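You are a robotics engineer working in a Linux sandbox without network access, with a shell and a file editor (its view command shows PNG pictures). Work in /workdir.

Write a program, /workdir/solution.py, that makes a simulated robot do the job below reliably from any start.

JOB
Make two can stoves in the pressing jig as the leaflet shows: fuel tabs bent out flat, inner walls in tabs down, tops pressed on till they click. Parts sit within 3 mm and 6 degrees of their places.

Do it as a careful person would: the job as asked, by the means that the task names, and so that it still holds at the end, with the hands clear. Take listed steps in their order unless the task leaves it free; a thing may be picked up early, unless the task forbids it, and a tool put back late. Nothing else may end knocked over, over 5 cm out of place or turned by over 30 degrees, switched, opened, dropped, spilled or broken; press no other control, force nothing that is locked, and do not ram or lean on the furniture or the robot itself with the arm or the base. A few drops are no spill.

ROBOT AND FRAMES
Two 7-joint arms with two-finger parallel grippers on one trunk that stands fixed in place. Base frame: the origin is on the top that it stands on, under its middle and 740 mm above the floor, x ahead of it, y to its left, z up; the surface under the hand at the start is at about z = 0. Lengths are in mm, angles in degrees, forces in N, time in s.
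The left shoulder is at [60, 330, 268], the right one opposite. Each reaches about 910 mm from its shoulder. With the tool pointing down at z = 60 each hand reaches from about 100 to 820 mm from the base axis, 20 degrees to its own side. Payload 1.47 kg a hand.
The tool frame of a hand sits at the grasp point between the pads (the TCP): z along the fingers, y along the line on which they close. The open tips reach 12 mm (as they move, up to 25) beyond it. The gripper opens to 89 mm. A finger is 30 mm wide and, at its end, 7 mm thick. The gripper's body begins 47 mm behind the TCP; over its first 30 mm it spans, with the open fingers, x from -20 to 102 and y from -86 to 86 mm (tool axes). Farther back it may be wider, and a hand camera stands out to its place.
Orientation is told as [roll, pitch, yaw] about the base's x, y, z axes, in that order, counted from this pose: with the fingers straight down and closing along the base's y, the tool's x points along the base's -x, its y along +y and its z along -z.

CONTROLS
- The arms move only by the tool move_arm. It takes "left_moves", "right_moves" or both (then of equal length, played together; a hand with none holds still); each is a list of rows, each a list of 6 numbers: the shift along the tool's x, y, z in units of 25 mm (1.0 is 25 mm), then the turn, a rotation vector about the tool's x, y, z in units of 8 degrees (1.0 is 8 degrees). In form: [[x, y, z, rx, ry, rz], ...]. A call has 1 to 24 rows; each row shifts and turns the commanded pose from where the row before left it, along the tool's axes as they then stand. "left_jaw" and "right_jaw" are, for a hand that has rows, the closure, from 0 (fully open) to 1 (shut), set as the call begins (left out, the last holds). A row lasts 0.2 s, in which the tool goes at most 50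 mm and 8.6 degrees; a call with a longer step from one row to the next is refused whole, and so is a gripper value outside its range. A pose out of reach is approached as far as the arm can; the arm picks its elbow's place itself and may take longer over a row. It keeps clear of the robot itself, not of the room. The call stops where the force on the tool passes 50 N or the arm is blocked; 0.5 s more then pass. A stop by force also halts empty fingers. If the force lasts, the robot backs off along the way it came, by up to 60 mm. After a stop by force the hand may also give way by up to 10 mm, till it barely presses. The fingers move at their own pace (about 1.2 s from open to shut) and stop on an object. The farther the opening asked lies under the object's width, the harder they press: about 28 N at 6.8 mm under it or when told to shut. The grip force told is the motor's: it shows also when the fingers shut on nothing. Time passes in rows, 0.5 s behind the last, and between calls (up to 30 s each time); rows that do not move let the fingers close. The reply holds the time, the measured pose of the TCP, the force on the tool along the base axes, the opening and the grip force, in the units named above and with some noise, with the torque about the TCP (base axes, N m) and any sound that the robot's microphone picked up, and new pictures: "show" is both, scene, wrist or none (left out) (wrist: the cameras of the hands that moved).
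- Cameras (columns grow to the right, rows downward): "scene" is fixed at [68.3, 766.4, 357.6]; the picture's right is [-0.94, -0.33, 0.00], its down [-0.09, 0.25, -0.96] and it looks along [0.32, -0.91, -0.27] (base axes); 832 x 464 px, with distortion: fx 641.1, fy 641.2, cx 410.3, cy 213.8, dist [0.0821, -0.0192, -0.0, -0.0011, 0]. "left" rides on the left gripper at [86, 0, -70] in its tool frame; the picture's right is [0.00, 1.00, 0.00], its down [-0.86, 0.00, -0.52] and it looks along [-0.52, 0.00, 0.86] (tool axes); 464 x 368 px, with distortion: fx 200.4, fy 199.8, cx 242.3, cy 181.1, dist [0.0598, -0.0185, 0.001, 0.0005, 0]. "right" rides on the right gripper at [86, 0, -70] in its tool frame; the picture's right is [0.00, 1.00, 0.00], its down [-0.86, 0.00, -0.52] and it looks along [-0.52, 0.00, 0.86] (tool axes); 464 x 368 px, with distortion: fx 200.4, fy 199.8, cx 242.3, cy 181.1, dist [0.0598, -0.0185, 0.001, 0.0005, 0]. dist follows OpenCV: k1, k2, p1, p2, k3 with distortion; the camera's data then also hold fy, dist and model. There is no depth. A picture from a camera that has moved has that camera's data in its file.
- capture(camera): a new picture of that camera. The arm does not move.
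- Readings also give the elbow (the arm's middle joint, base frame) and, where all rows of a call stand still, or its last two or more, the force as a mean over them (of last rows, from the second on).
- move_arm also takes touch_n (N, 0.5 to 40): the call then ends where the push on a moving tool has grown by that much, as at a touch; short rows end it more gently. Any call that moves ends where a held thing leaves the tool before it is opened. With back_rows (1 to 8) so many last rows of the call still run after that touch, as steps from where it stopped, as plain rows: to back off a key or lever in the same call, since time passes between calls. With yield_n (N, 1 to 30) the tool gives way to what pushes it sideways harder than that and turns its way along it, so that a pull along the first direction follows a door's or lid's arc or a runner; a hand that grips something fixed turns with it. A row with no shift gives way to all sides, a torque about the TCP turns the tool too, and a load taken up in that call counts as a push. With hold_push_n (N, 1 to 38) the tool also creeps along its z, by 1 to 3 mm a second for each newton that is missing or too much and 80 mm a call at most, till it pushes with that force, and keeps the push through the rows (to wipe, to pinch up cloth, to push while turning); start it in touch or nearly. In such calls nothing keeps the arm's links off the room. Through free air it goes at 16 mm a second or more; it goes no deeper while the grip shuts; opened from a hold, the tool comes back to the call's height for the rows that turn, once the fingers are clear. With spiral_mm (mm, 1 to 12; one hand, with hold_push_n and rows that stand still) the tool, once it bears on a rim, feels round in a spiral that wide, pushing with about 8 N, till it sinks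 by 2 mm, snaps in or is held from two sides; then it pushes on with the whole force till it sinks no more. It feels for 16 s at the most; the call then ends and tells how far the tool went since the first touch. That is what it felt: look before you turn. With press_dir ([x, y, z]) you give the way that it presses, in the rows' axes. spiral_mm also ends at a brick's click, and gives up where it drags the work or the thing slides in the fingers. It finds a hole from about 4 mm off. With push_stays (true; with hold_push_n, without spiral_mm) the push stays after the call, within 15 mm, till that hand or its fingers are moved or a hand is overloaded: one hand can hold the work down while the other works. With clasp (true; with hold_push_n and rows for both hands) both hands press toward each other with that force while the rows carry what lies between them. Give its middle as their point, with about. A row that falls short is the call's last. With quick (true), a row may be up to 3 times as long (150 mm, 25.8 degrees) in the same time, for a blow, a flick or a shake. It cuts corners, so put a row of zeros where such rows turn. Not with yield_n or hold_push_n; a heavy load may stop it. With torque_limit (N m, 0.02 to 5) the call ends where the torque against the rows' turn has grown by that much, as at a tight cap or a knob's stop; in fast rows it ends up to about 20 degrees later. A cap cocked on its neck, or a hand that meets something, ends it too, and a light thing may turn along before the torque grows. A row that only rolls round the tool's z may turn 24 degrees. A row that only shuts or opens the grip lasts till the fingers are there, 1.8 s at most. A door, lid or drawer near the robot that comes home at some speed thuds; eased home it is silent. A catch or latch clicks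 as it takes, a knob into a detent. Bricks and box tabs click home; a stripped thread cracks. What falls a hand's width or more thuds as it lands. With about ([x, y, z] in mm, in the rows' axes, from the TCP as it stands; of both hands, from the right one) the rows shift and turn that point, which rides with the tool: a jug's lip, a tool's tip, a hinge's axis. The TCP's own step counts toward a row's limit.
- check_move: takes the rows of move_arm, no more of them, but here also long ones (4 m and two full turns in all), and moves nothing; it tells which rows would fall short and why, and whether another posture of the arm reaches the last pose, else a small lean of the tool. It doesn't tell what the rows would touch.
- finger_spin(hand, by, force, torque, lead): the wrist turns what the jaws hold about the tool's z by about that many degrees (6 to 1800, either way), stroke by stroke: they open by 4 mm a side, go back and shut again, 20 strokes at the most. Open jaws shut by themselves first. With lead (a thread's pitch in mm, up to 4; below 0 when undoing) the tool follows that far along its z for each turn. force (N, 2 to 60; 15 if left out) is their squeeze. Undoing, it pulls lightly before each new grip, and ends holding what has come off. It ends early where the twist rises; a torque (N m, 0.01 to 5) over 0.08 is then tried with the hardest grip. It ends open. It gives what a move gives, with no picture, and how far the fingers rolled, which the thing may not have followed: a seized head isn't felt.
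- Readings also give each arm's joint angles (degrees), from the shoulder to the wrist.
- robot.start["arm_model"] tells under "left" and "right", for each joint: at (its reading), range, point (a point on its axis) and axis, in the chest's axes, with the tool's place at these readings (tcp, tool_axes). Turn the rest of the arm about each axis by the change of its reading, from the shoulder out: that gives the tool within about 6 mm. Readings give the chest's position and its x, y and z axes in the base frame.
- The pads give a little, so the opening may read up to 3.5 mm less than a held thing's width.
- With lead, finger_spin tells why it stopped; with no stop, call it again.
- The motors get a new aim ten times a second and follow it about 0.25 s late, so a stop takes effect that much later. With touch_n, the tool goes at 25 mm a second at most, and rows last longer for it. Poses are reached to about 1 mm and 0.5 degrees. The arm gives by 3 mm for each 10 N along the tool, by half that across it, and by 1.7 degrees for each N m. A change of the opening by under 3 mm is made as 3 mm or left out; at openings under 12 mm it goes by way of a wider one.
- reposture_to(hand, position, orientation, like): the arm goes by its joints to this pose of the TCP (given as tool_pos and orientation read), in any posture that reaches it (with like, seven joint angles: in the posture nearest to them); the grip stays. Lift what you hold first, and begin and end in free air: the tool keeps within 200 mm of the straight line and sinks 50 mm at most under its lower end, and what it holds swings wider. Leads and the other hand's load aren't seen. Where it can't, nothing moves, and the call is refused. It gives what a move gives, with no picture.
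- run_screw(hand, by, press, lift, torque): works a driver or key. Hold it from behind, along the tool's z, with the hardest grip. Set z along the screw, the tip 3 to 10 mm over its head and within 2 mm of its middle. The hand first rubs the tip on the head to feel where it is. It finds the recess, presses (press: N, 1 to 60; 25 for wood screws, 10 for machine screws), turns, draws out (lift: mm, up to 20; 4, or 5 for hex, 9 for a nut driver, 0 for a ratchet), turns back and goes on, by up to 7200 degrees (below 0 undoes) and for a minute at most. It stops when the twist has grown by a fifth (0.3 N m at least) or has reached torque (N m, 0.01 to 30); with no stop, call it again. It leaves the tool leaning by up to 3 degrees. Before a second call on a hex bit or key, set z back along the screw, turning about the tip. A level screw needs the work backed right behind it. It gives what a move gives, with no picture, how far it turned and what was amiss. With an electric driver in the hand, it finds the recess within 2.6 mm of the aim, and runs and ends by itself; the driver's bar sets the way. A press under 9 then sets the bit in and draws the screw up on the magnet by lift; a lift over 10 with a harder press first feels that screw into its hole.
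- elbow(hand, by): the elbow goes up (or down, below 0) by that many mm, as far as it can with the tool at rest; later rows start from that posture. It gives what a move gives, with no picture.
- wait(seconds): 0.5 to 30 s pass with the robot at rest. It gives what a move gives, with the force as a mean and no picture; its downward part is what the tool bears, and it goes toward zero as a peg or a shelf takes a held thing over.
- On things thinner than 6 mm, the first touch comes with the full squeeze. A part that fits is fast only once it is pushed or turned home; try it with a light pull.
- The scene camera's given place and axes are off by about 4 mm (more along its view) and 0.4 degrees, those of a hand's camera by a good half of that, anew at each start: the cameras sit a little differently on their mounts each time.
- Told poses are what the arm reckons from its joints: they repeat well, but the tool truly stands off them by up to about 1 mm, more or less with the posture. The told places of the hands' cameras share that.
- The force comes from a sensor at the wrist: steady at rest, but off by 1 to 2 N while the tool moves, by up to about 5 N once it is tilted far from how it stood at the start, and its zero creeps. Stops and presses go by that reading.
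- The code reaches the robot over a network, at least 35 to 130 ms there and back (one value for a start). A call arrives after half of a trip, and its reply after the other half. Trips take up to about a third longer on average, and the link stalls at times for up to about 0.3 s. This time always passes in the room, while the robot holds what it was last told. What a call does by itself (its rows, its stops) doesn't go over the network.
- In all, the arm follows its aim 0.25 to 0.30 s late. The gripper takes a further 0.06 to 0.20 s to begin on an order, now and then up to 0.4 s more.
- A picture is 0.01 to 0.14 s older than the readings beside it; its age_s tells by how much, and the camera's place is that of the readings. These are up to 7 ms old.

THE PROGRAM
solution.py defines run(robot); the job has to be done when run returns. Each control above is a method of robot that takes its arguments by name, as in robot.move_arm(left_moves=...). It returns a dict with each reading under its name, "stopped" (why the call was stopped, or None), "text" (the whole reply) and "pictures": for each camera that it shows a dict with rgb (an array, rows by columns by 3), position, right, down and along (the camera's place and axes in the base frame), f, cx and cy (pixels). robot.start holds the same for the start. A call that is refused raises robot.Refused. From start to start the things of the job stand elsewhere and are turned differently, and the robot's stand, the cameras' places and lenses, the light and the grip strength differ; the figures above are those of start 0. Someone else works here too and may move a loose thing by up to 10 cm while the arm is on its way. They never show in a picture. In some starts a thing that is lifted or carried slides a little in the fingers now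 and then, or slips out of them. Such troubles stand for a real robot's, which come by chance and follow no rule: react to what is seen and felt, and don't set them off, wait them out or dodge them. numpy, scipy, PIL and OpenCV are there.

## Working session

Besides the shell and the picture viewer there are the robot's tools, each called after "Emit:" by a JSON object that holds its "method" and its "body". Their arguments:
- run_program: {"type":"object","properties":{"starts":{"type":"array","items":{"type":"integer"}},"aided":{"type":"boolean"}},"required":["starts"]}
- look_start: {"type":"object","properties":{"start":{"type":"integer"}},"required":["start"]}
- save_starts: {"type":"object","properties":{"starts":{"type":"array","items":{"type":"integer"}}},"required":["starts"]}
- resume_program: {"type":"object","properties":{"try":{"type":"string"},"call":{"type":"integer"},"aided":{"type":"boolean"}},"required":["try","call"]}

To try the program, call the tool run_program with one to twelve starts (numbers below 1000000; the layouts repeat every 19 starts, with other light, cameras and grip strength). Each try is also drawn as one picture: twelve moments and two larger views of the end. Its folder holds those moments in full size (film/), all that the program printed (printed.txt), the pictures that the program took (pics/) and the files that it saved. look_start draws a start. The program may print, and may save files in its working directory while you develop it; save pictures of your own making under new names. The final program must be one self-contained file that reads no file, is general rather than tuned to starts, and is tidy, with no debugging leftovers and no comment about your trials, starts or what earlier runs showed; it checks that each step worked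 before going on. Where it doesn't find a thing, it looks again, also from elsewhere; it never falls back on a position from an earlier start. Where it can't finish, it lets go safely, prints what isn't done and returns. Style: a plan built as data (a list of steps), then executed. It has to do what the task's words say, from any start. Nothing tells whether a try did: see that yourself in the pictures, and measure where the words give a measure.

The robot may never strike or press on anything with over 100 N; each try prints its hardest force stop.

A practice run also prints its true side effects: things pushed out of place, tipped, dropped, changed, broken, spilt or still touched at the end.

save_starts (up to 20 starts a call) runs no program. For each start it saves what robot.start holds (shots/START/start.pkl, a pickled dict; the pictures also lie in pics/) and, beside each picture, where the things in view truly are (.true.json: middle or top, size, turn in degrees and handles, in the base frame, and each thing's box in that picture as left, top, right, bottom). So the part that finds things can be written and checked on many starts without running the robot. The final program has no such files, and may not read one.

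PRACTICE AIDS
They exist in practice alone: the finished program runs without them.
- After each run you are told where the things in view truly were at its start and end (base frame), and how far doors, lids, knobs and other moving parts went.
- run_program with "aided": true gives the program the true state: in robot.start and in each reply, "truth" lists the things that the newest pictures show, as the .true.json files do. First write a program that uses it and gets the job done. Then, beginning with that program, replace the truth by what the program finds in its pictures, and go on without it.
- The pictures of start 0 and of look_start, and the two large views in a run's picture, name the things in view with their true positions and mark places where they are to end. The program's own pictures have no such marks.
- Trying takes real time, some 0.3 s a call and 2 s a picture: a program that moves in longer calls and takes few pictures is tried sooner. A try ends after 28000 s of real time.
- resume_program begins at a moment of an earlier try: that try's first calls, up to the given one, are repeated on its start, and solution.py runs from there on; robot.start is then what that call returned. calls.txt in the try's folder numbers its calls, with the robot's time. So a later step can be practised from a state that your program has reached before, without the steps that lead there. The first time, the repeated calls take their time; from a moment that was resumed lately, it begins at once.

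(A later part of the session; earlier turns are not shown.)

```bash
cd /workdir; cat runs/027_start1/log.txt | cut -c1-260 | head -250
```

```text
[0] ===== find the jig and the parts 0.0
[0] SURVEY
[42] jig True 4 right shift [-1.2 -0.6] err [-0.2  0.4] yaw -0.08 [ 0.3 -0.3 -0.7  0.2  0.   0. ]
[60] jig True 4 left shift [-0.3 -0.9] err [-0.6 -0.4] yaw -0.16 [-0.  -0.8 -4.1  0.2  0.3 -0. ]
[73]   refit 3 found 0.82 yellow top at [ 335.2 -404.7   25.8] tilt 0.8 | err [ 0.2  0.3 -1.2] true tilt 0
[73] recognise [ 336. -392.   26.] yellow top at [ 335.3 -404.6   25.8] tilt 0.0 | err [ 0.3  0.4 -1.2] true tilt 0
[86] recognise [344. 164.  26.] None
[100]   refit 3 found 0.90 green bottom at [ 441.3 -250.5   22. ] tilt 0.5 | err [ 0.3  0.5 -1. ] true tilt 0
[100] recognise [ 440. -252.   26.] green bottom at [ 441.3 -250.5   22. ] tilt 0.0 | err [ 0.3  0.5 -1. ] true tilt 0
[113]   refit 3 found 0.74 yellow bottom at [439.1 -83.5  22. ] tilt 0.5 | err [ 0.1  0.5 -1. ] true tilt 0
[113] recognise [440. -84.  26.] yellow bottom at [439.2 -83.5  22. ] tilt 0.0 | err [ 0.2  0.5 -1. ] true tilt 0
[125]   refit 3 found 0.65 yellow wall at [ 265.5 -294.5   25.6] tilt 0.4 | err [ 0.5  0.5 -1.4] true tilt 0 az err 25 tabs [25.0, 25.0, 25.0]
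[125] recognise [ 272. -284.   26.] yellow wall at [ 265.6 -294.5   25.6] tilt 0.0 | err [ 0.6  0.5 -1.4] true tilt 0 az err -2 tabs [25.0, 25.0, 25.0]
[137]   refit 3 found 0.73 green top at [301.3 131.5  25.5] tilt 5.3 | err [ 0.3 -0.5 -1.5] true tilt 0
[137] recognise [280.  92.  26.] green top at [301.3 131.5  25.5] tilt 5.3 | err [ 0.3 -0.5 -1.5] true tilt 0
[153] recognise [168. -20.  26.] None
[153] SURVEY
[192]   refit 3 found 0.64 green wall at [265.2  85.2  25.6] tilt 0.1 | err [ 0.2  0.2 -1.4] true tilt 0 az err 25 tabs [25.0, 25.0, 25.0]
[192] recognise [276.  72.  26.] green wall at [265.2  85.2  25.5] tilt 0.0 | err [ 0.2  0.2 -1.5] true tilt 0 az err 1 tabs [25.0, 25.0, 25.0]
[192] ===== seat the green bottom in its well 272.1
[204] jig True 3 right shift [0.9 0.7] err [0.4 0.3] yaw -0.03 
[204]   refit 3 found 0.86 green bottom at [ 441.1 -250.8   21.9] tilt 0.6 | err [ 0.1  0.2 -1.1] true tilt 0
[204] measure True green bottom at [ 441.2 -250.8   21.9] tilt 0.0 | err [ 0.2  0.2 -1.1] true tilt 0 
[208]   refit 1 found 0.96 green bottom at [ 441.  -250.9   21.9] tilt 0.1 | err [-0.   0.1 -1.1] true tilt 0
[213] hold right green bottom 59.2 rpy [   0.    0. -180.] [ 0.4 -0.  21.6] [ 10.5   5.6   1.1 145.9  -0.4  28.4  12.1]
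[215] pic with green bottom at [ 441.7 -251.5   72.2] tilt 0.1 | err [-0.3  0.5 -0.8] true tilt 0
[215] in hand green bottom at [ 441.7 -251.5   72.2] tilt 0.1 | err [-0.3  0.5 -0.8] true tilt 0
[215]   refit 1 found 1.00 green bottom at [ 441.1 -251.5   71.5] tilt 0.7 | err [-0.9  0.5 -1.5] true tilt 0
[219] pic with green bottom at [335.8 -39.   91.9] tilt 0.1 | err [-0.2  0.  -0.1] true tilt 0
[219] jig True 1 right shift [-0.5 -0.1] err [-0.1  0.3] yaw -0.22 
[222] held over [335.2 -40.8  91.7] last seen [335.0, -41.0, 92.0]
[224] held over [335.2 -39.4  56.6] last seen [335.0, -39.0, 57.0]
[225]    nudge [ 0.   0.  -1.2] at [334.8 -40.   76.9] F [ 0.4  0.2 -0.2] M [ 30. 100. -10.] [335.1 -39.6  55.3]
[226]    nudge [ 0.   0.  -1.2] at [334.7 -39.9  75.9] F [ 0.4  0.2 -0.2] M [  0.  60. -10.] [335.  -39.5  54.3]
[227]    nudge [ 0.   0.  -1.2] at [334.8 -39.9  74.8] F [ 0.2  0.  -0. ] M [ 30.  50. -10.] [335.1 -39.5  53.2]
[228]    nudge [ 0.   0.  -1.2] at [334.9 -40.3  73.7] F [ 0.4  0.3 -0.1] M [ 0. 80.  0.] [335.2 -39.9  52.1]
[229]    nudge [ 0.   0.  -1.2] at [334.9 -39.8  71.6] F [ 0.2  0.7 -0. ] M [-30.  50.   0.] [335.2 -39.4  50. ]
[230]    nudge [ 0.   0.1 -1.2] at [334.7 -40.1  70.6] F [ 0.   0.4 -0. ] M [-20.   0. -10.] [335.  -39.7  49. ]
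[231]    nudge [ 0.   0.  -1.2] at [334.7 -40.1  69.7] F [ 0.1  0.5 -0.1] M [-10.  70. -10.] [335.  -39.7  48.1]
[232]    nudge [ 0.   0.  -1.2] at [334.8 -40.2  68.5] F [ 0.2  0.5 -0.1] M [-60.  50.   0.] [335.1 -39.8  46.9]
[233]    nudge [ 0.   0.  -1.2] at [334.7 -40.1  67.4] F [ 0.   0.6 -0. ] M [-50.  20. -10.] [335.  -39.7  45.8]
[234]    nudge [ 0.   0.  -1.2] at [334.9 -40.   66.4] F [-0.2  0.5  0.2] M [-10.   0. -20.] [335.2 -39.6  44.8]
[235]    nudge [-0.   0.  -1.2] at [334.8 -40.2  65.4] F [0.  0.4 0.1] M [-10.  40. -20.] [335.1 -39.8  43.8]
[236]    nudge [ 0.   0.  -1.2] at [335.  -39.9  63.6] F [0.1 0.5 0.6] M [-40.  40. -20.] [335.3 -39.5  42. ]
[237]    nudge [ 0.   0.  -1.2] at [335.1 -39.8  63.6] F [-0.4 -0.   2.7] M [ 20.  70. -10.] [335.4 -39.4  42. ]
[238]    nudge [-0.  -0.  -1.2] at [335.2 -39.7  63.6] F [ 0.7 -0.2  4.4] M [-90.  40.   0.] [335.5 -39.3  42. ]
[239]    nudge [ 0.1 -0.  -1.2] at [335.2 -39.5  63.6] F [-0.1 -0.9  6.7] M [-20.  50. -20.] [335.5 -39.   42. ]
[240]    nudge [-0.  -0.2 -1.2] at [335.3 -39.3  63.3] F [-0.9 -1.8  8.9] M [10. 60. 50.] [335.6 -38.8  41.7]
[255] jig True 3 right shift [-0.1  0.4] err [-0.2  0.7] yaw -0.08 
[255]   refit 3 found 0.84 green bottom at [335.4 -39.2  41.7] tilt 0.6 | err [ 0.4 -0.2 -1.3] true tilt 0
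[255] measure True green bottom at [335.4 -39.2  41.7] tilt 0.6 | err [ 0.4 -0.2 -1.3] true tilt 0 
[255] ===== seat the yellow bottom in its well 352.7
[267] jig True 3 right shift [ 0.5 -0.4] err [0.2 0.2] yaw -0.12 
[267]   refit 3 found 0.75 yellow bottom at [439.  -83.7  22. ] tilt 0.4 | err [ 0.   0.3 -1. ] true tilt 0
[267] measure True yellow bottom at [439.  -83.7  22. ] tilt 0.0 | err [-0.   0.3 -1. ] true tilt 0 
[271]   refit 1 found 0.62 yellow bottom at [438.6 -83.6  22. ] tilt 0.0 | err [-0.4  0.4 -1. ] true tilt 0
[276] hold right yellow bottom 59.6 rpy [ -0.   0. 180.] [-0.6  0.  21.8] [ 33.   14.9   0.1 132.7  -0.3  32.3  33.2]
[278] pic with yellow bottom at [438.9 -83.6  71.6] tilt 0.3 | err [-1.1  0.4 -0.4] true tilt 0
[278] in hand yellow bottom at [438.9 -83.6  71.6] tilt 0.3 | err [-1.1  0.4 -0.4] true tilt 0
[278]   refit 1 found 1.00 yellow bottom at [438.8 -83.4  71.2] tilt 1.3 | err [-1.2  0.6 -0.8] true tilt 0
[282] pic with yellow bottom at [ 335.3 -169.4   91.6] tilt 0.1 | err [-0.7  0.6 -0.4] true tilt 0
[282] jig True 1 right shift [-0.2 -0.6] err [ 0.1 -0.4] yaw -0.08 
[285] held over [ 335.5 -170.5   91.4] last seen [336.0, -171.0, 92.0]
[288] held over [ 335.5 -170.2   56.8] last seen [337.0, -171.0, 58.0]
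[289]    nudge [ 0.  -0.  -1.2] at [ 336.3 -170.7   77.6] F [ 0.2 -0.2  0. ] M [ 10.  30. -10.] [ 335.8 -170.4   55.8]
[290]    nudge [ 0.  -0.  -1.2] at [ 336.2 -170.8   76.5] F [ 0.1 -0.3 -0.2] M [ 80.  80. -20.] [ 335.7 -170.5   54.7]
[291]    nudge [ 0.  -0.  -1.2] at [ 336.2 -170.7   74.4] F [ 0.2 -0.3 -0. ] M [ 10.  30. -20.] [ 335.7 -170.4   52.6]
[292]    nudge [ 0.  -0.  -1.2] at [ 336.3 -170.5   73.4] F [ 0.2 -0.3  0. ] M [ 20.  40. -10.] [ 335.8 -170.2   51.6]
[293]    nudge [ 0.  -0.  -1.2] at [ 335.9 -170.9   72.3] F [ 0.2 -0.2  0.2] M [  0.  50. -10.] [ 335.4 -170.6   50.5]
[294]    nudge [ 0.  -0.  -1.2] at [ 336.  -170.8   71.1] F [ 0.1 -0.2  0.1] M [ 40.  40. -20.] [ 335.5 -170.5   49.3]
[295]    nudge [ 0.  -0.  -1.2] at [ 336.  -170.6   70.1] F [ 0.1 -0.1 -0.1] M [ 10.  20. -10.] [ 335.5 -170.3   48.3]
[296]    nudge [ 0.  -0.  -1.2] at [ 336.2 -170.7   69.2] F [ 0.1 -0.2  0.1] M [ 40.   0. -10.] [ 335.7 -170.4   47.4]
[297]    nudge [ 0.  -0.  -1.2] at [ 336.  -170.9   68.3] F [-0.1 -0.3  0. ] M [70. 20.  0.] [ 335.5 -170.6   46.5]
[298]    nudge [-0.  -0.  -1.2] at [ 336.  -170.5   66.9] F [-1.1 -0.1  2. ] M [ 30.   0. -20.] [ 335.6 -170.2   45.1]
[299]    nudge [-0.2 -0.  -1.2] at [ 335.6 -170.2   65.8] F [-1.5  0.4  2.6] M [  0.  10. -20.] [ 335.2 -169.9   44. ]
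[300]    nudge [-0.4  0.1 -1.2] at [ 335.5 -169.9   65. ] F [-1.9  0.1  3.8] M [ 60. 100. -40.] [ 335.1 -169.7   43.2]
[301]    nudge [-0.5  0.  -1.2] at [ 335.5 -169.9   65. ] F [-0.3 -0.4  4.4] M [ 50.  60. -50.] [ 335.1 -169.6   43.2]
[302]    nudge [-0.  -0.  -1.2] at [ 335.5 -169.8   65. ] F [-1.3 -1.   7. ] M [-20.  70. -70.] [ 335.1 -169.5   43.2]
[303]    nudge [-0.4 -0.3 -1.2] at [ 335.5 -169.8   64.7] F [-3.4 -2.3 12. ] M [ 40. 140.  40.] [ 335.1 -169.5   42.9]
[318] jig True 3 right shift [-0.1  0.5] err [-0.1  0.1] yaw 0.03 
[318]   refit 3 found 0.74 yellow bottom at [ 335.6 -170.    43.1] tilt 3.3 | err [-0.4  0.  -0.9] true tilt 3
[318] measure True yellow bottom at [ 335.6 -170.    43.1] tilt 3.3 | err [-0.4  0.  -0.9] true tilt 3 
[318] ===== turn the green wall tabs down 429.8
[330] jig True 3 right shift [-0.1  0.2] err [-0.2  0.3] yaw -0.07 
[330]   refit 3 found 0.56 green wall at [265.   85.1  26.2] tilt 0.3 | err [-0.   0.1 -0.8] true tilt 0 az err 1 tabs [25.0, 25.0, 25.0]
[330] measure True green wall at [265.   85.1  26.2] tilt 0.0 | err [-0.   0.1 -0.8] true tilt 0 az err 1 tabs [25.0, 25.0, 25.0] [[1.07, 1.03, 1.02], [0.87, 0.89, 0.68], [0.5, 0.89, 0.6]]
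[334]   refit 1 found 0.54 green wall at [263.2  82.6  26.2] tilt 0.1 | err [-1.8 -2.4 -0.8] true tilt 0 az err 1 tabs [25.0, 25.0, 25.0]
[339] hold right green wall 42.5 rpy [   0.    30.  -127.3] [ 8.  -0.  22.6] [  40.5   13.6   16.3  139.4 -117.4    5.7  118.6]
[341] pic with green wall at [265.9  85.1  75.9] tilt 0.1 | err [-0.1  0.1 -1.1] true tilt 0 az err 1 tabs [25.0, 25.0, 25.0]
[341] in hand green wall at [265.9  85.1  75.9] tilt 0.1 | err [-0.1  0.1 -1.1] true tilt 0 az err 1 tabs [25.0, 25.0, 25.0]
[341]   refit 1 found 0.44 green wall at [266.2  83.2  75.9] tilt 1.1 | err [ 0.2 -1.8 -1.1] true tilt 0 az err 1 tabs [25.0, 25.0, 25.0]
[348] hold left green wall 42.5 rpy [ 90.  -29.8 180. ] [ 0.4 -0.  16.4] [  9.9   8.3   9.9 145.2 107.1  80.1 -35.4]
[356] held over [395.  185.2  31.7] last seen [395.0, 185.0, 30.0]
[357]    nudge [ 0.  0. -1.] at [394.8 184.8  46.9] F [-0.1  0.1  0. ] M [ 50. -70.  10.] [395.1 185.   30.5]
[358]    nudge [-0.  0. -1.] at [395.  184.8  46. ] F [ 0. -0. -0.] M [ 80. -40.   0.] [395.3 185.   29.6]
[359]    nudge [ 0. -0. -1.] at [394.9 184.9  44.9] F [ 0.1 -0.   0. ] M [ 60. -20.   0.] [395.2 185.1  28.5]
[360]    nudge [ 0. -0. -1.] at [395.1 184.8  44.8] F [-0.1 -0.1  2. ] M [100.  10.   0.] [395.4 185.   28.4]
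[375] jig False 3 left shift [0. 0.] err [-0.2  0.3] yaw -0.07 
[375]   refit 3 found 0.77 green wall at [394.8 184.3  27.2] tilt 179.5 | err [-0.2 -0.7  0.2] true tilt 180 az err -1 tabs [25.0, 25.0, 25.0]
[375] measure True green wall at [394.7 184.3  27.1] tilt 180.0 | err [-0.3 -0.7  0.1] true tilt 180 az err 2 tabs [25.0, 25.0, 25.0] [[0.51, 0.3, 0.48], [0.54, 0.57, 0.55], [0.66, 0.59, 0.65]]
[375] ===== bend tab 1 of the green wall flat 514.0
[379]   refit 1 found 0.86 green wall at [395.3 184.3  27.2] tilt 180.0 | err [ 0.3 -0.7  0.2] true tilt 180 az err 2 tabs [25.0, 25.0, 25.0]
[382] hold left green wall 42.5 rpy [  0.    0.  168.2] [ 0.1  0.  16.7] [ 21.8   2.    1.8 150.6  -0.6  27.5  12.4]
[384] pic with green wall at [394.7 184.4  76.7] tilt 179.8 | err [-0.3 -0.6 -0.3] true tilt 180 az err 2 tabs [25.0, 25.0, 25.0]
[384] in hand green wall at [394.7 184.4  76.7] tilt 179.8 | err [-0.3 -0.6 -0.3] true tilt 180 az err 2 tabs [25.0, 25.0, 25.0]
[384]   refit 1 found 0.83 green wall at [395.3 183.9  77.1] tilt 179.7 | err [ 0.3 -1.1  0.1] true tilt 180 az err 2 tabs [25.0, 25.0, 25.0]
[388] pic with green wall at [ 413.7 -104.1   74.3] tilt 152.0 | err [-0.3 -0.1  0.3] true tilt 152 az err -1 tabs [25.0, 25.0, 25.0]
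[388] before ramp green wall at [ 413.7 -104.1   74.3] tilt 152.0 | err [-0.3 -0.1  0.3] true tilt 152 az err -1 tabs [25.0, 25.0, 25.0]
[390]    nudge [-0. -0. -3.] at [ 422.1 -104.6   61.2] F [ 0.1 -0.1  1.8] M [ 80.  80. -40.] [ 414.2 -104.5   46.5]
[391]    nudge [-0.   0.  -1.5] at [ 422.4 -104.7   60.9] F [-0.   0.3  4.5] M [120. 150. -60.] [ 414.5 -104.6   46.2]
[392]    nudge [-0.1  0.  -1.5] at [ 422.6 -104.8   60.8] F [0.3 1.2 6.3] M [110. 210. -80.] [ 414.7 -104.7   46.1]
[393]    nudge [ 0.1 -0.  -0.9] at [ 423.  -105.2   60.2] F [0.3 1.5 7.7] M [100. 250. -90.] [ 415.1 -105.2   45.5]
[394]    nudge [ 0.  -0.  -0.4] at [ 423.1 -105.2   60.2] F [0.6 0.6 7.7] M [110. 250. -50.] [ 415.2 -105.2   45.5]
[395]    nudge [ 0.2 -0.  -0.4] at [ 423.2 -105.2   60.1] F [ 1.  -0.1  7.5] M [110. 230. -50.] [ 415.3 -105.2   45.4]
[396]    nudge [ 0.3 -0.  -0.5] at [ 423.3 -105.2   59.8] F [0.5 0.6 9.1] M [140. 300. -80.] [ 415.4 -105.2   45.1]
[397]    nudge [ 0.1 -0.   0. ] at [ 423.4 -105.3   59.8] F [0.8 0.4 8.9] M [130. 310. -70.] [ 415.5 -105.3   45.1]
[398]    nudge [ 0.2 -0.  -0. ] at [ 423.9 -104.8   56.3] F [ 1.7 -0.1  4.2] M [20. 80.  0.] [ 416.1 -104.8   41.6]
[399]    nudge [ 0.3 -0.  -0.8] at [ 424.  -104.9   55.9] F [1.2 0.3 4.5] M [ 40. 140. -20.] [ 416.1 -104.9   41.2]
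[400]    nudge [ 0.1 -0.  -0.8] at [ 424.  -105.2   55.3] F [1.1 0.4 4.5] M [ 30. 160. -20.] [ 416.1 -105.2   40.6]
[401]    nudge [ 0.1 -0.  -0.8] at [ 424.1 -104.9   54.5] F [ 1.4 -0.   4.3] M [ 30. 150. -20.] [ 416.2 -104.9   39.8]
[401] over 0.9123797113941854
[405]    nudge [ 0.   0.  -0.8] at [ 404.4 -105.    76.7] F [-0.2 -0.   0.2] M [ 70.  20. -10.] [ 404.4 -104.9   60. ]
[406]    nudge [-0.  -0.  -0.8] at [ 404.4 -105.1   76.7] F [-0.2 -0.   0.1] M [80. 10.  0.] [ 404.4 -105.    60. ]
[407]    nudge [-0.  -0.  -0.8] at [ 404.6 -105.1   75.8] F [-0.2 -0.   0.2] M [70. 10.  0.] [ 404.6 -105.    59.1]
[408]    nudge [-0.  -0.  -0.8] at [ 404.6 -105.1   74.5] F [-0.2 -0.   0.2] M [60. 10. 10.] [ 404.6 -105.    57.8]
[409]    nudge [-0.  -0.  -0.8] at [ 404.5 -105.    73.5] F [-0.   0.   0.1] M [ 60.  60. -10.] [ 404.5 -104.9   56.8]
[410]    nudge [-0.   0.  -0.8] at [ 404.7 -105.2   73.3] F [-0.1  0.2  1.1] M [30. 40.  0.] [ 404.7 -105.1   56.6]
[411]    nudge [-0.   0.  -0.8] at [ 404.6 -105.2   73.3] F [ 0.2 -0.1  2. ] M [10. 50. 10.] [ 404.6 -105.1   56.6]
[416]    nudge [-0. -0. -3.] at [ 412.4 -105.6   72.2] F [-0.   0.2  0.1] M [50. 50.  0.] [ 412.4 -105.5   55.5]
[417]    nudge [-0.  -0.  -0.7] at [ 412.4 -105.5   71.1] F [-0.1  0.1  0.2] M [50. 30.  0.] [ 412.4 -105.4   54.4]
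[418]    nudge [-0.  -0.  -0.7] at [ 412.4 -105.5   71.1] F [-0.1  0.1  0.2] M [40. 20.  0.] [ 412.4 -105.4   54.4]
[419]    nudge [-0.  -0.  -0.7] at [ 412.4 -105.4   70.3] F [0.  0.2 1.3] M [ 30.  80. -10.] [ 412.4 -105.3   53.6]
[420]    nudge [-0.  -0.  -0.7] at [ 412.5 -105.5   70.1] F [0.  0.2 2.5] M [ 40. 120.   0.] [ 412.5 -105.4   53.4]
[421]    nudge [-0.  -0.  -0.7] at [ 412.6 -105.7   69.9] F [-0.1  0.4  4.1] M [ 60. 160. -10.] [ 412.6 -105.6   53.2]
[422]    nudge [-0.  -0.  -0.7] at [ 412.5 -105.4   69.9] F [ 0.1 -0.1  4.4] M [ 40. 130.   0.] [ 412.5 -105.3   53.2]
[423]    nudge [-0.  -0.  -0.7] at [ 412.9 -105.7   69.1] F [0.1 0.4 4.6] M [ 40. 120.   0.] [ 412.9 -105.6   52.4]
[424]    nudge [-0.  -0.  -0.7] at [ 412.8 -105.8   69.1] F [-0.   0.2  4.4] M [ 30. 160.   0.] [ 412.8 -105.7   52.4]
[425]    nudge [-0.  -0.  -0.7] at [ 412.6 -105.6   67.7] F [ 0.1 -0.   4.2] M [ 30. 130.   0.] [ 412.6 -105.5   51. ]
[426]    nudge [-0.  -0.  -0.7] at [ 412.6 -105.4   67.1] F [-0.1  0.3  4.1] M [ 50. 140. -10.] [ 412.6 -105.3   50.4]
[433] held over [394.8 185.6  31.6] last seen [395.0, 186.0, 32.0]
[434]    nudge [ 0.  0. -1.] at [394.8 185.5  47.4] F [ 0.1 -0.  -0. ] M [50. 50.  0.] [394.7 185.5  30.7]
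[435]    nudge [ 0. -0. -1.] at [394.8 185.7  46.4] F [ 0.1  0.  -0. ] M [40. 40.  0.] [394.7 185.7  29.7]
[436]    nudge [ 0.  0. -1.] at [394.7 185.7  45.3] F [ 0.1  0.  -0.1] M [40. 40.  0.] [394.6 185.7  28.6]
[437]    nudge [ 0.  0. -1.] at [394.8 185.6  44.5] F [ 0.1 -0.1 -0.1] M [50. 30.  0.] [394.7 185.6  27.8]
[438]    nudge [ 0. -0. -1.] at [395.1 185.7  43.6] F [ 0.2 -0.2  0.7] M [ 50.  50. -10.] [395.1 185.8  26.9]
[439]    nudge [ 0. -0. -1.] at [395.  185.7  43.6] F [-0.6  0.1  2.8] M [80. 10. 10.] [395.  185.8  26.9]
[454] jig False 3 left shift [0. 0.] err [-0.2  0.3] yaw -0.07 
[454]   refit 3 found 0.72 green wall at [395.  185.3  27.3] tilt 179.4 | err [ 0.  -0.7  0.3] true tilt 180 az err 2 tabs [25.0, 85.3, 25.0]
[454] measure True green wall at [395.  185.4  27.3] tilt 180.0 | err [ 0.  -0.6  0.3] true tilt 180 az err 2 tabs [25.0, 85.3, 25.0] [[0.4, 0.58, 0.43], [1.12, 0.52, 0.72], [1.24, 0.48, 0.67]]
[454] ===== bend tab 2 of the green wall flat 616.2
[458]   refit 1 found 0.88 green wall at [395.4 185.5  27.4] tilt 179.9 | err [ 0.4 -0.5  0.4] true tilt 180 az err 2 tabs [25.0, 85.3, 25.0]
[462] hold left green wall 42.5 rpy [  0.   -0.  179.7] [ 0.  -0.  16.6] [ 22.5   1.9   0.9 150.6  -0.2  27.4  23.3]
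[464] pic with green wall at [394.9 185.4  77.8] tilt 179.9 | err [-0.1 -0.6  0.8] true tilt 180 az err 2 tabs [25.0, 85.3, 25.0]
[464] in hand green wall at [394.9 185.4  77.8] tilt 179.9 | err [-0.1 -0.6  0.8] true tilt 180 az err 2 tabs [25.0, 85.3, 25.0]
[464]   refit 1 found 0.88 green wall at [395.2 185.1  77.9] tilt 179.6 | err [ 0.2 -0.9  0.9] true tilt 180 az err 2 tabs [25.0, 85.3, 25.0]
[468] pic with green wall at [ 414.5 -105.    74.6] tilt 152.0 | err [-0.5  0.   0.6] true tilt 152 az err 2 tabs [25.0, 85.3, 25.0]
[468] before ramp green wall at [ 414.5 -105.    74.6] tilt 152.0 | err [-0.5  0.   0.6] true tilt 152 az err 2 tabs [25.0, 85.3, 25.0]
[472]    nudge [-0. -0. -3.] at [ 422.5 -105.3   61. ] F [0.1 0.3 1.8] M [ 20. 150. -30.] [ 414.7 -105.3   46.3]
[473]    nudge [-0.1  0.  -1.5] at [ 422.8 -105.5   60.8] F [-0.   0.7  4.3] M [ 30. 190. -30.] [ 414.9 -105.5   46.1]
[474]    nudge [-0.1  0.  -1.5] at [ 422.9 -105.4   60.8] F [ 1.2 -0.1  5.5] M [ 50. 220. -20.] [ 415.  -105.4   46.1]
[475]    nudge [ 0.4 -0.  -1.2] at [ 424.2 -105.8   59.8] F [0.6 1.  7.5] M [-10. 310. -50.] [ 416.3 -105.8   45.2]
[476]    nudge [ 0.2 -0.  -0.5] at [ 424.  -105.6   58.3] F [1.6 0.1 4.9] M [ 40. 230. -20.] [ 416.1 -105.6   43.6]
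[477]    nudge [ 0.6 -0.  -1.4] at [ 424.  -105.7   58.2] F [1.1 0.4 7.5] M [ 70. 340. -40.] [ 416.1 -105.7   43.6]
[478]    nudge [ 0.4 -0.  -0.5] at [ 424.1 -105.8   58.1] F [-0.2  0.6  7.8] M [ 70. 380. -40.] [ 416.2 -105.8   43.5]
[479]    nudge [-0.2  0.  -0.4] at [ 424.3 -105.8   57.2] F [0.2 0.6 7.9] M [ 60. 360. -30.] [ 416.4 -105.8   42.6]
[480]    nudge [-0.   0.  -0.4] at [ 424.3 -105.8   57.2] F [0.2 0.4 7.8] M [ 50. 380. -30.] [ 416.4 -105.8   42.6]
[481]    nudge [ 0.  -0.  -0.4] at [ 424.7 -105.9   56.4] F [1.1 0.7 7.7] M [ 60. 360. -50.] [ 416.8 -105.9   41.8]
[482]    nudge [ 0.3 -0.  -0.5] at [ 424.6 -106.    56.4] F [1.1 0.5 7.5] M [ 50. 340. -40.] [ 416.7 -106.    41.8]
[483]    nudge [ 0.4 -0.  -0.5] at [ 424.8 -106.1   55.1] F [0.2 0.2 6.8] M [ 50. 350. -20.] [ 416.9 -106.1   40.5]
[484]    nudge [ 0.  -0.  -0.8] at [ 424.9 -106.2   54.8] F [-0.1  0.4  7.1] M [ 60. 370. -40.] [ 417.  -106.2   40.2]
[485]    nudge [-0.1  0.  -0.7] at [ 425.  -106.3   54.7] F [-0.6  1.2  9.1] M [ 90. 430. -60.] [ 417.1 -106.3   40.1]
[486]    nudge [-0.3  0.   0. ] at [ 425.  -106.4   54.7] F [-0.5  1.   9. ] M [ 70. 440. -40.] [ 417.1 -106.4   40.1]
[487]    nudge [-0.3  0.   0. ] at [ 424.9 -106.3   54.8] F [ 1.4 -0.5  8.3] M [ 50. 380. -20.] [ 417.  -106.3   40.2]
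[488]    nudge [ 0.5 -0.  -0.3] at [ 424.9 -106.4   54.6] F [-0.5  1.   9.1] M [ 70. 430. -40.] [ 417.  -106.4   40. ]
[489]    nudge [-0.3  0.   0. ] at [ 425.  -106.5   54.6] F [-0.6  1.   9. ] M [ 60. 440. -30.] [ 417.1 -106.5   40. ]
[490]    nudge [-0.3  0.  -0.1] at [ 424.8 -106.3   54.8] F [ 1.3 -0.4  8.3] M [ 40. 370. -10.] [ 416.9 -106.3   40.2]
[491]    nudge [ 0.5 -0.  -0.5] at [ 424.7 -106.5   54.1] F [-0.7  1.2  9.9] M [ 80. 440. -50.] [ 416.8 -106.5   39.5]
[492]    nudge [-0.4  0.   0. ] at [ 424.6 -106.4   54.2] F [ 1.5 -0.5  8.3] M [ 30. 380.   0.] [ 416.7 -106.4   39.6]
[493]    nudge [ 0.5 -0.  -0.7] at [ 425.5 -106.5   53. ] F [0.1 0.8 8.9] M [ 40. 430. -20.] [ 417.6 -106.5   38.4]
[494]    nudge [-0.   0.  -0.6] at [ 425.5 -106.4   52.8] F [ 1.7 -0.6  7.6] M [ 20. 370.  20.] [ 417.6 -106.4   38.1]
[495]    nudge [ 0.6 -0.  -1.1] at [ 425.8 -105.1   49.5] F [0.6 0.3 5.8] M [ 60.  90. -20.] [ 418.  -105.1   34.8]
[496]    nudge [-0.2  0.  -0.8] at [ 425.9 -105.4   49.5] F [-0.4  2.   6.9] M [100.  80.   0.] [ 418.1 -105.4   34.8]
[497]    nudge [-0.6  0.  -0.8] at [ 425.8 -105.5   49.4] F [0.9 1.2 7.9] M [60. 50.  0.] [ 418.1 -105.5   34.7]
[498]    nudge [-0.   0.  -0.8] at [ 425.7 -105.6   49.4] F [0.4 1.9 9.7] M [90. 60.  0.] [ 418.  -105.6   34.7]
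[499]    nudge [-0.2  0.  -0.8] at [ 425.7 -105.8   49.4] F [-0.2  2.6 11.4] M [110.  80. -10.] [ 418.  -105.8   34.7]
[500]    nudge [-0.5  0.  -0.3] at [ 425.6 -105.9   49.4] F [ 0.3  1.6 11.2] M [50. 40.  0.] [ 417.9 -105.9   34.7]
[501]    nudge [-0.3  0.  -0.5] at [ 425.6 -105.9   49.4] F [ 0.8  0.8 10.8] M [ 40.  40. -10.] [ 417.9 -106.    34.7]
[502]    nudge [-0.1  0.  -0.7] at [ 425.6 -106.1   49.3] F [ 0.2  1.5 12.6] M [60. 50.  0.] [ 417.9 -106.1   34.6]
[503]    nudge [-0.3  0.  -0.2] at [ 425.6 -106.3   49.2] F [ 1.4  1.5 12.4] M [ 60.  40. -10.] [ 417.9 -106.3   34.5]
[504]    nudge [ 0.2 -0.  -0.4] at [ 425.5 -106.5   49.1] F [ 0.9  2.2 14.1] M [ 80.  50. -10.] [ 417.8 -106.5   34.4]
[505]    nudge [-0.   0.   0.1] at [ 425.5 -106.6   49.1] F [ 0.9  1.8 14. ] M [70. 40.  0.] [ 417.8 -106.7   34.4]
[506]    nudge [-0.  0. -0.] at [ 425.5 -106.8   49.1] F [ 1.   1.6 13.8] M [ 70.  30. -10.] [ 417.8 -106.9   34.4]
[507]    nudge [ 0.  -0.  -0.2] at [ 425.5 -106.8   49. ] F [ 1.1  1.3 13.7] M [60. 10.  0.] [ 417.8 -106.9   34.3]
[508]    nudge [ 0.  -0.  -0.3] at [ 425.5 -106.8   49. ] F [ 0.7  0.6 13.8] M [10. 20.  0.] [ 417.8 -106.9   34.3]
[509]    nudge [-0.1  0.  -0.4] at [ 425.5 -106.8   49. ] F [ 0.6  0.4 13.7] M [30. 30.  0.] [ 417.8 -106.9   34.3]
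[510]    nudge [-0.1  0.  -0.5] at [ 425.5 -106.9   48.9] F [ 0.1  1.1 15.5] M [30. 60. 10.] [ 417.8 -107.    34.2]
[511]    nudge [-0.4  0.  -0. ] at [ 425.4 -107.    48.9] F [ 1.2  1.1 15.3] M [50. 30.  0.] [ 417.7 -107.1   34.2]
[512]    nudge [ 0.1 -0.  -0.2] at [ 425.4 -107.1   48.9] F [ 1.2  0.9 15.2] M [30. 10.  0.] [ 417.7 -107.2   34.2]
[513]    nudge [ 0.1 -0.  -0.3] at [ 425.4 -107.1   48.9] F [ 1.3  0.8 15.1] M [30. 20.  0.] [ 417.7 -107.2   34.1]
[514]    nudge [ 0.1 -0.  -0.3] at [ 424.9 -107.4   47.9] F [-0.5  1.  15.7] M [ 50.  80. -10.] [ 417.2 -107.5   33.2]
[514] over 0.0880520519673213
[520]    nudge [ 0.   0.  -0.8] at [ 404.9 -105.6   76.5] F [0.1 0.1 0.1] M [ 10. 100.  10.] [ 404.8 -105.6   59.9]
[521]    nudge [ 0.   0.  -0.8] at [ 404.9 -105.5   76.5] F [0.  0.1 0.2] M [ 10. 110.  10.] [ 404.8 -105.5   59.9]
[522]    nudge [ 0.   0.  -0.8] at [ 404.8 -105.8   75.6] F [0.  0.1 0.1] M [  0. 100.   0.] [ 404.7 -105.8   59. ]
[523]    nudge [ 0.   0.  -0.8] at [ 405.1 -105.5   74.3] F [-0.1  0.2  0.1] M [-20.  90.  20.] [ 405.  -105.5   57.7]
[524]    nudge [-0.   0.  -0.8] at [ 405.  -105.5   73.6] F [-0.   0.1  0.2] M [ 0. 90. 10.] [ 404.9 -105.5   57. ]
[525]    nudge [-0.   0.  -0.8] at [ 405.  -105.6   73.6] F [-0.   0.1  0.2] M [-10.  80.   0.] [ 404.9 -105.6   57. ]
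[526]    nudge [-0.   0.  -0.8] at [ 405.  -105.5   72.3] F [-0.   0.2  0.1] M [-10.  80.  10.] [ 404.9 -105.5   55.7]
[527]    nudge [-0.   0.  -0.8] at [ 405.2 -105.7   72.2] F [0.  0.4 1.9] M [-20. 130.  10.] [ 405.1 -105.7   55.6]
[532]    nudge [-0. -0. -3.] at [ 413.6 -104.6   70.7] F [-0.2  0.   0. ] M [10. 70.  0.] [ 413.5 -104.6   54.1]
[533]    nudge [-0.  -0.  -0.7] at [ 413.7 -104.6   69.6] F [-0.2  0.   0.1] M [10. 80. 10.] [ 413.6 -104.6   53. ]
[534]    nudge [-0.  -0.  -0.7] at [ 413.8 -104.7   69.7] F [-0.2  0.   0.1] M [ 0. 70. 10.] [ 413.7 -104.7   53.1]
[535]    nudge [-0.  -0.  -0.7] at [ 413.6 -104.6   68.5] F [-0.1  0.1  0. ] M [10. 90. 10.] [ 413.5 -104.6   51.9]
[536]    nudge [-0.  -0.  -0.7] at [ 413.7 -104.6   67.4] F [-0.1  0.   0.1] M [10. 70. 10.] [ 413.6 -104.6   50.8]
[537]    nudge [-0.  -0.  -0.7] at [ 413.7 -104.7   67.5] F [-0.1  0.1  0.1] M [ 40. 110.  10.] [ 413.6 -104.7   50.9]
[538]    nudge [-0.  -0.  -0.7] at [ 413.7 -104.6   66.4] F [-0.1  0.   0.2] M [20. 70. 10.] [ 413.6 -104.6   49.8]
[539]    nudge [-0.  -0.  -0.7] at [ 413.9 -104.8   66.2] F [-0.1  0.1  1.5] M [  0. 110.  10.] [ 413.8 -104.8   49.6]
[540]    nudge [-0.  -0.  -0.7] at [ 413.8 -104.7   66.2] F [ 0.2 -0.2  2.2] M [-20. 110.  10.] [ 413.7 -104.7   49.6]
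[541]    nudge [-0.  -0.  -0.7] at [ 413.9 -104.8   66. ] F [-0.3  0.7  4.3] M [ 10. 170. -10.] [ 413.8 -104.8   49.4]
[548] held over [395.1 184.6  32.7] last seen [395.0, 185.0, 34.0]
[549]    nudge [ 0.  0. -1.] at [396.4 185.1  48.3] F [ 0.   0.1 -0.1] M [ 0. 90. 10.] [396.4 185.1  31.7]
[550]    nudge [ 0.  0. -1.] at [396.  185.   47.2] F [ 0.1  0.1 -0. ] M [  0. 110.  10.] [396.  185.   30.6]
[551]    nudge [ 0.  0. -1.] at [395.9 184.9  46.3] F [ 0.2  0.1 -0. ] M [-10. 110.   0.] [395.9 184.9  29.7]
[552]    nudge [ 0.  0. -1.] at [396.1 184.9  45.2] F [ 0.1  0.1 -0.1] M [  0. 100.  10.] [396.1 184.9  28.6]
[553]    nudge [ 0.  0. -1.] at [396.1 185.1  44.2] F [ 0.1  0.1 -0.1] M [-10. 100.  10.] [396.1 185.1  27.6]
[554]    nudge [ 0.  0. -1.] at [395.8 185.   43. ] F [ 0.1  0.1 -0.2] M [-20.  80.  20.] [395.8 185.   26.4]
[555]    nudge [ 0.  0. -1.] at [396.1 185.1  42.1] F [0.1 0.1 0. ] M [-10. 100.  10.] [396.1 185.1  25.5]
[556]    nudge [ 0.  0. -1.] at [396.2 185.   42. ] F [-0.6  0.6  2.5] M [-40. 130.   0.] [396.2 185.   25.4]
[571] jig False 3 left shift [0. 0.] err [1.8 0.3] yaw -0.07 
[571]   refit 3 found 0.73 green wall at [395.2 185.   27.2] tilt 179.6 | err [-0.8 -0.   0.2] true tilt 180 az err 1 tabs [92.5, 85.3, 25.0]
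[571] measure True green wall at [395.2 185.   27.1] tilt 180.0 | err [-0.8  0.   0.1] true tilt 180 az err 4 tabs [92.5, 85.3, 25.0] [[0.44, 0.44, 0.49], [1.17, 1.16, 0.43], [1.41, 1.4, 0.42]]
[571] ===== bend tab 3 of the green wall flat 765.5
[575]   refit 1 found 0.87 green wall at [395.6 185.   27.2] tilt 179.9 | err [-0.4 -0.   0.2] true tilt 180 az err 4 tabs [92.5, 85.3, 25.0]
[578] hold left green wall 42.5 rpy [   0.     0.  -177.1] [ 0.2 -0.  16.7] [ 22.5   1.9   0.9 150.6  -0.1  27.4  26.3]
[580] pic with green wall at [395.6 184.9  77.6] tilt 179.9 | err [-0.4 -0.1  0.6] true tilt 180 az err 4 tabs [92.5, 85.3, 25.0]
[580] in hand green wall at [395.6 184.9  77.6] tilt 179.9 | err [-0.4 -0.1  0.6] true tilt 180 az err 4 tabs [92.5, 85.3, 25.0]
[580]   refit 1 found 0.93 green wall at [395.9 184.4  77.5] tilt 179.5 | err [-0.1 -0.6  0.5] true tilt 180 az err 4 tabs [92.5, 85.3, 25.0]
[584] pic with green wall at [ 414.  -104.5   74.8] tilt 151.9 | err [-0.   0.5 -0.2] true tilt 152 az err 6 tabs [92.5, 85.3, 25.0]
[584] before ramp green wall at [ 414.  -104.5   74.8] tilt 151.9 | err [-0.   0.5 -0.2] true tilt 152 az err 6 tabs [92.5, 85.3, 25.0]
[587]    nudge [-0. -0. -3.] at [ 422.3 -104.9   61.1] F [-0.   0.1 -0.1] M [-20.  80.   0.] [ 414.5 -104.7   46.4]
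[588]    nudge [-0.1  0.  -1.5] at [ 422.6 -105.    59.1] F [ 0.  -0.1  0. ] M [ 0. 80.  0.] [ 414.8 -104.8   44.4]
[589]    nudge [-0.1  0.  -1.5] at [ 422.7 -105.    59. ] F [-0.2  0.2  2.1] M [ 20. 160. -20.] [ 414.8 -104.8   44.3]
[590]    nudge [-0.2  0.  -1.5] at [ 422.6 -105.2   58.9] F [0.3 0.9 4.1] M [ 40. 220. -40.] [ 414.7 -105.    44.2]
[591]    nudge [ 0.1 -0.  -1.5] at [ 422.7 -105.3   58.8] F [-0.8  0.6  7.3] M [ 60. 350. -30.] [ 414.7 -105.2   44.2]
[592]    nudge [-0.4  0.  -0.6] at [ 422.7 -105.4   58.9] F [0.2 0.6 7.3] M [ 80. 330. -30.] [ 414.8 -105.3   44.2]
[593]    nudge [ 0.  -0.  -0.6] at [ 422.8 -105.5   58.8] F [-0.2  1.1  8.8] M [ 90. 400. -50.] [ 414.9 -105.4   44.1]
[594]    nudge [-0.2  0.  -0.1] at [ 422.8 -105.5   58.8] F [-0.2  0.9  8.8] M [ 80. 380. -40.] [ 414.9 -105.4   44.1]
[595]    nudge [-0.1  0.  -0.1] at [ 422.8 -105.6   58.8] F [-0.1  0.7  8.7] M [ 90. 380. -40.] [ 414.9 -105.5   44.1]
[596]    nudge [-0.1  0.  -0.1] at [ 422.7 -105.7   58.8] F [-0.1  0.5  8.6] M [ 80. 370. -30.] [ 414.8 -105.6   44.1]
[597]    nudge [-0.1  0.  -0.1] at [ 422.7 -105.7   58.8] F [-0.1  0.3  8.6] M [ 80. 360. -30.] [ 414.8 -105.6   44.1]
```

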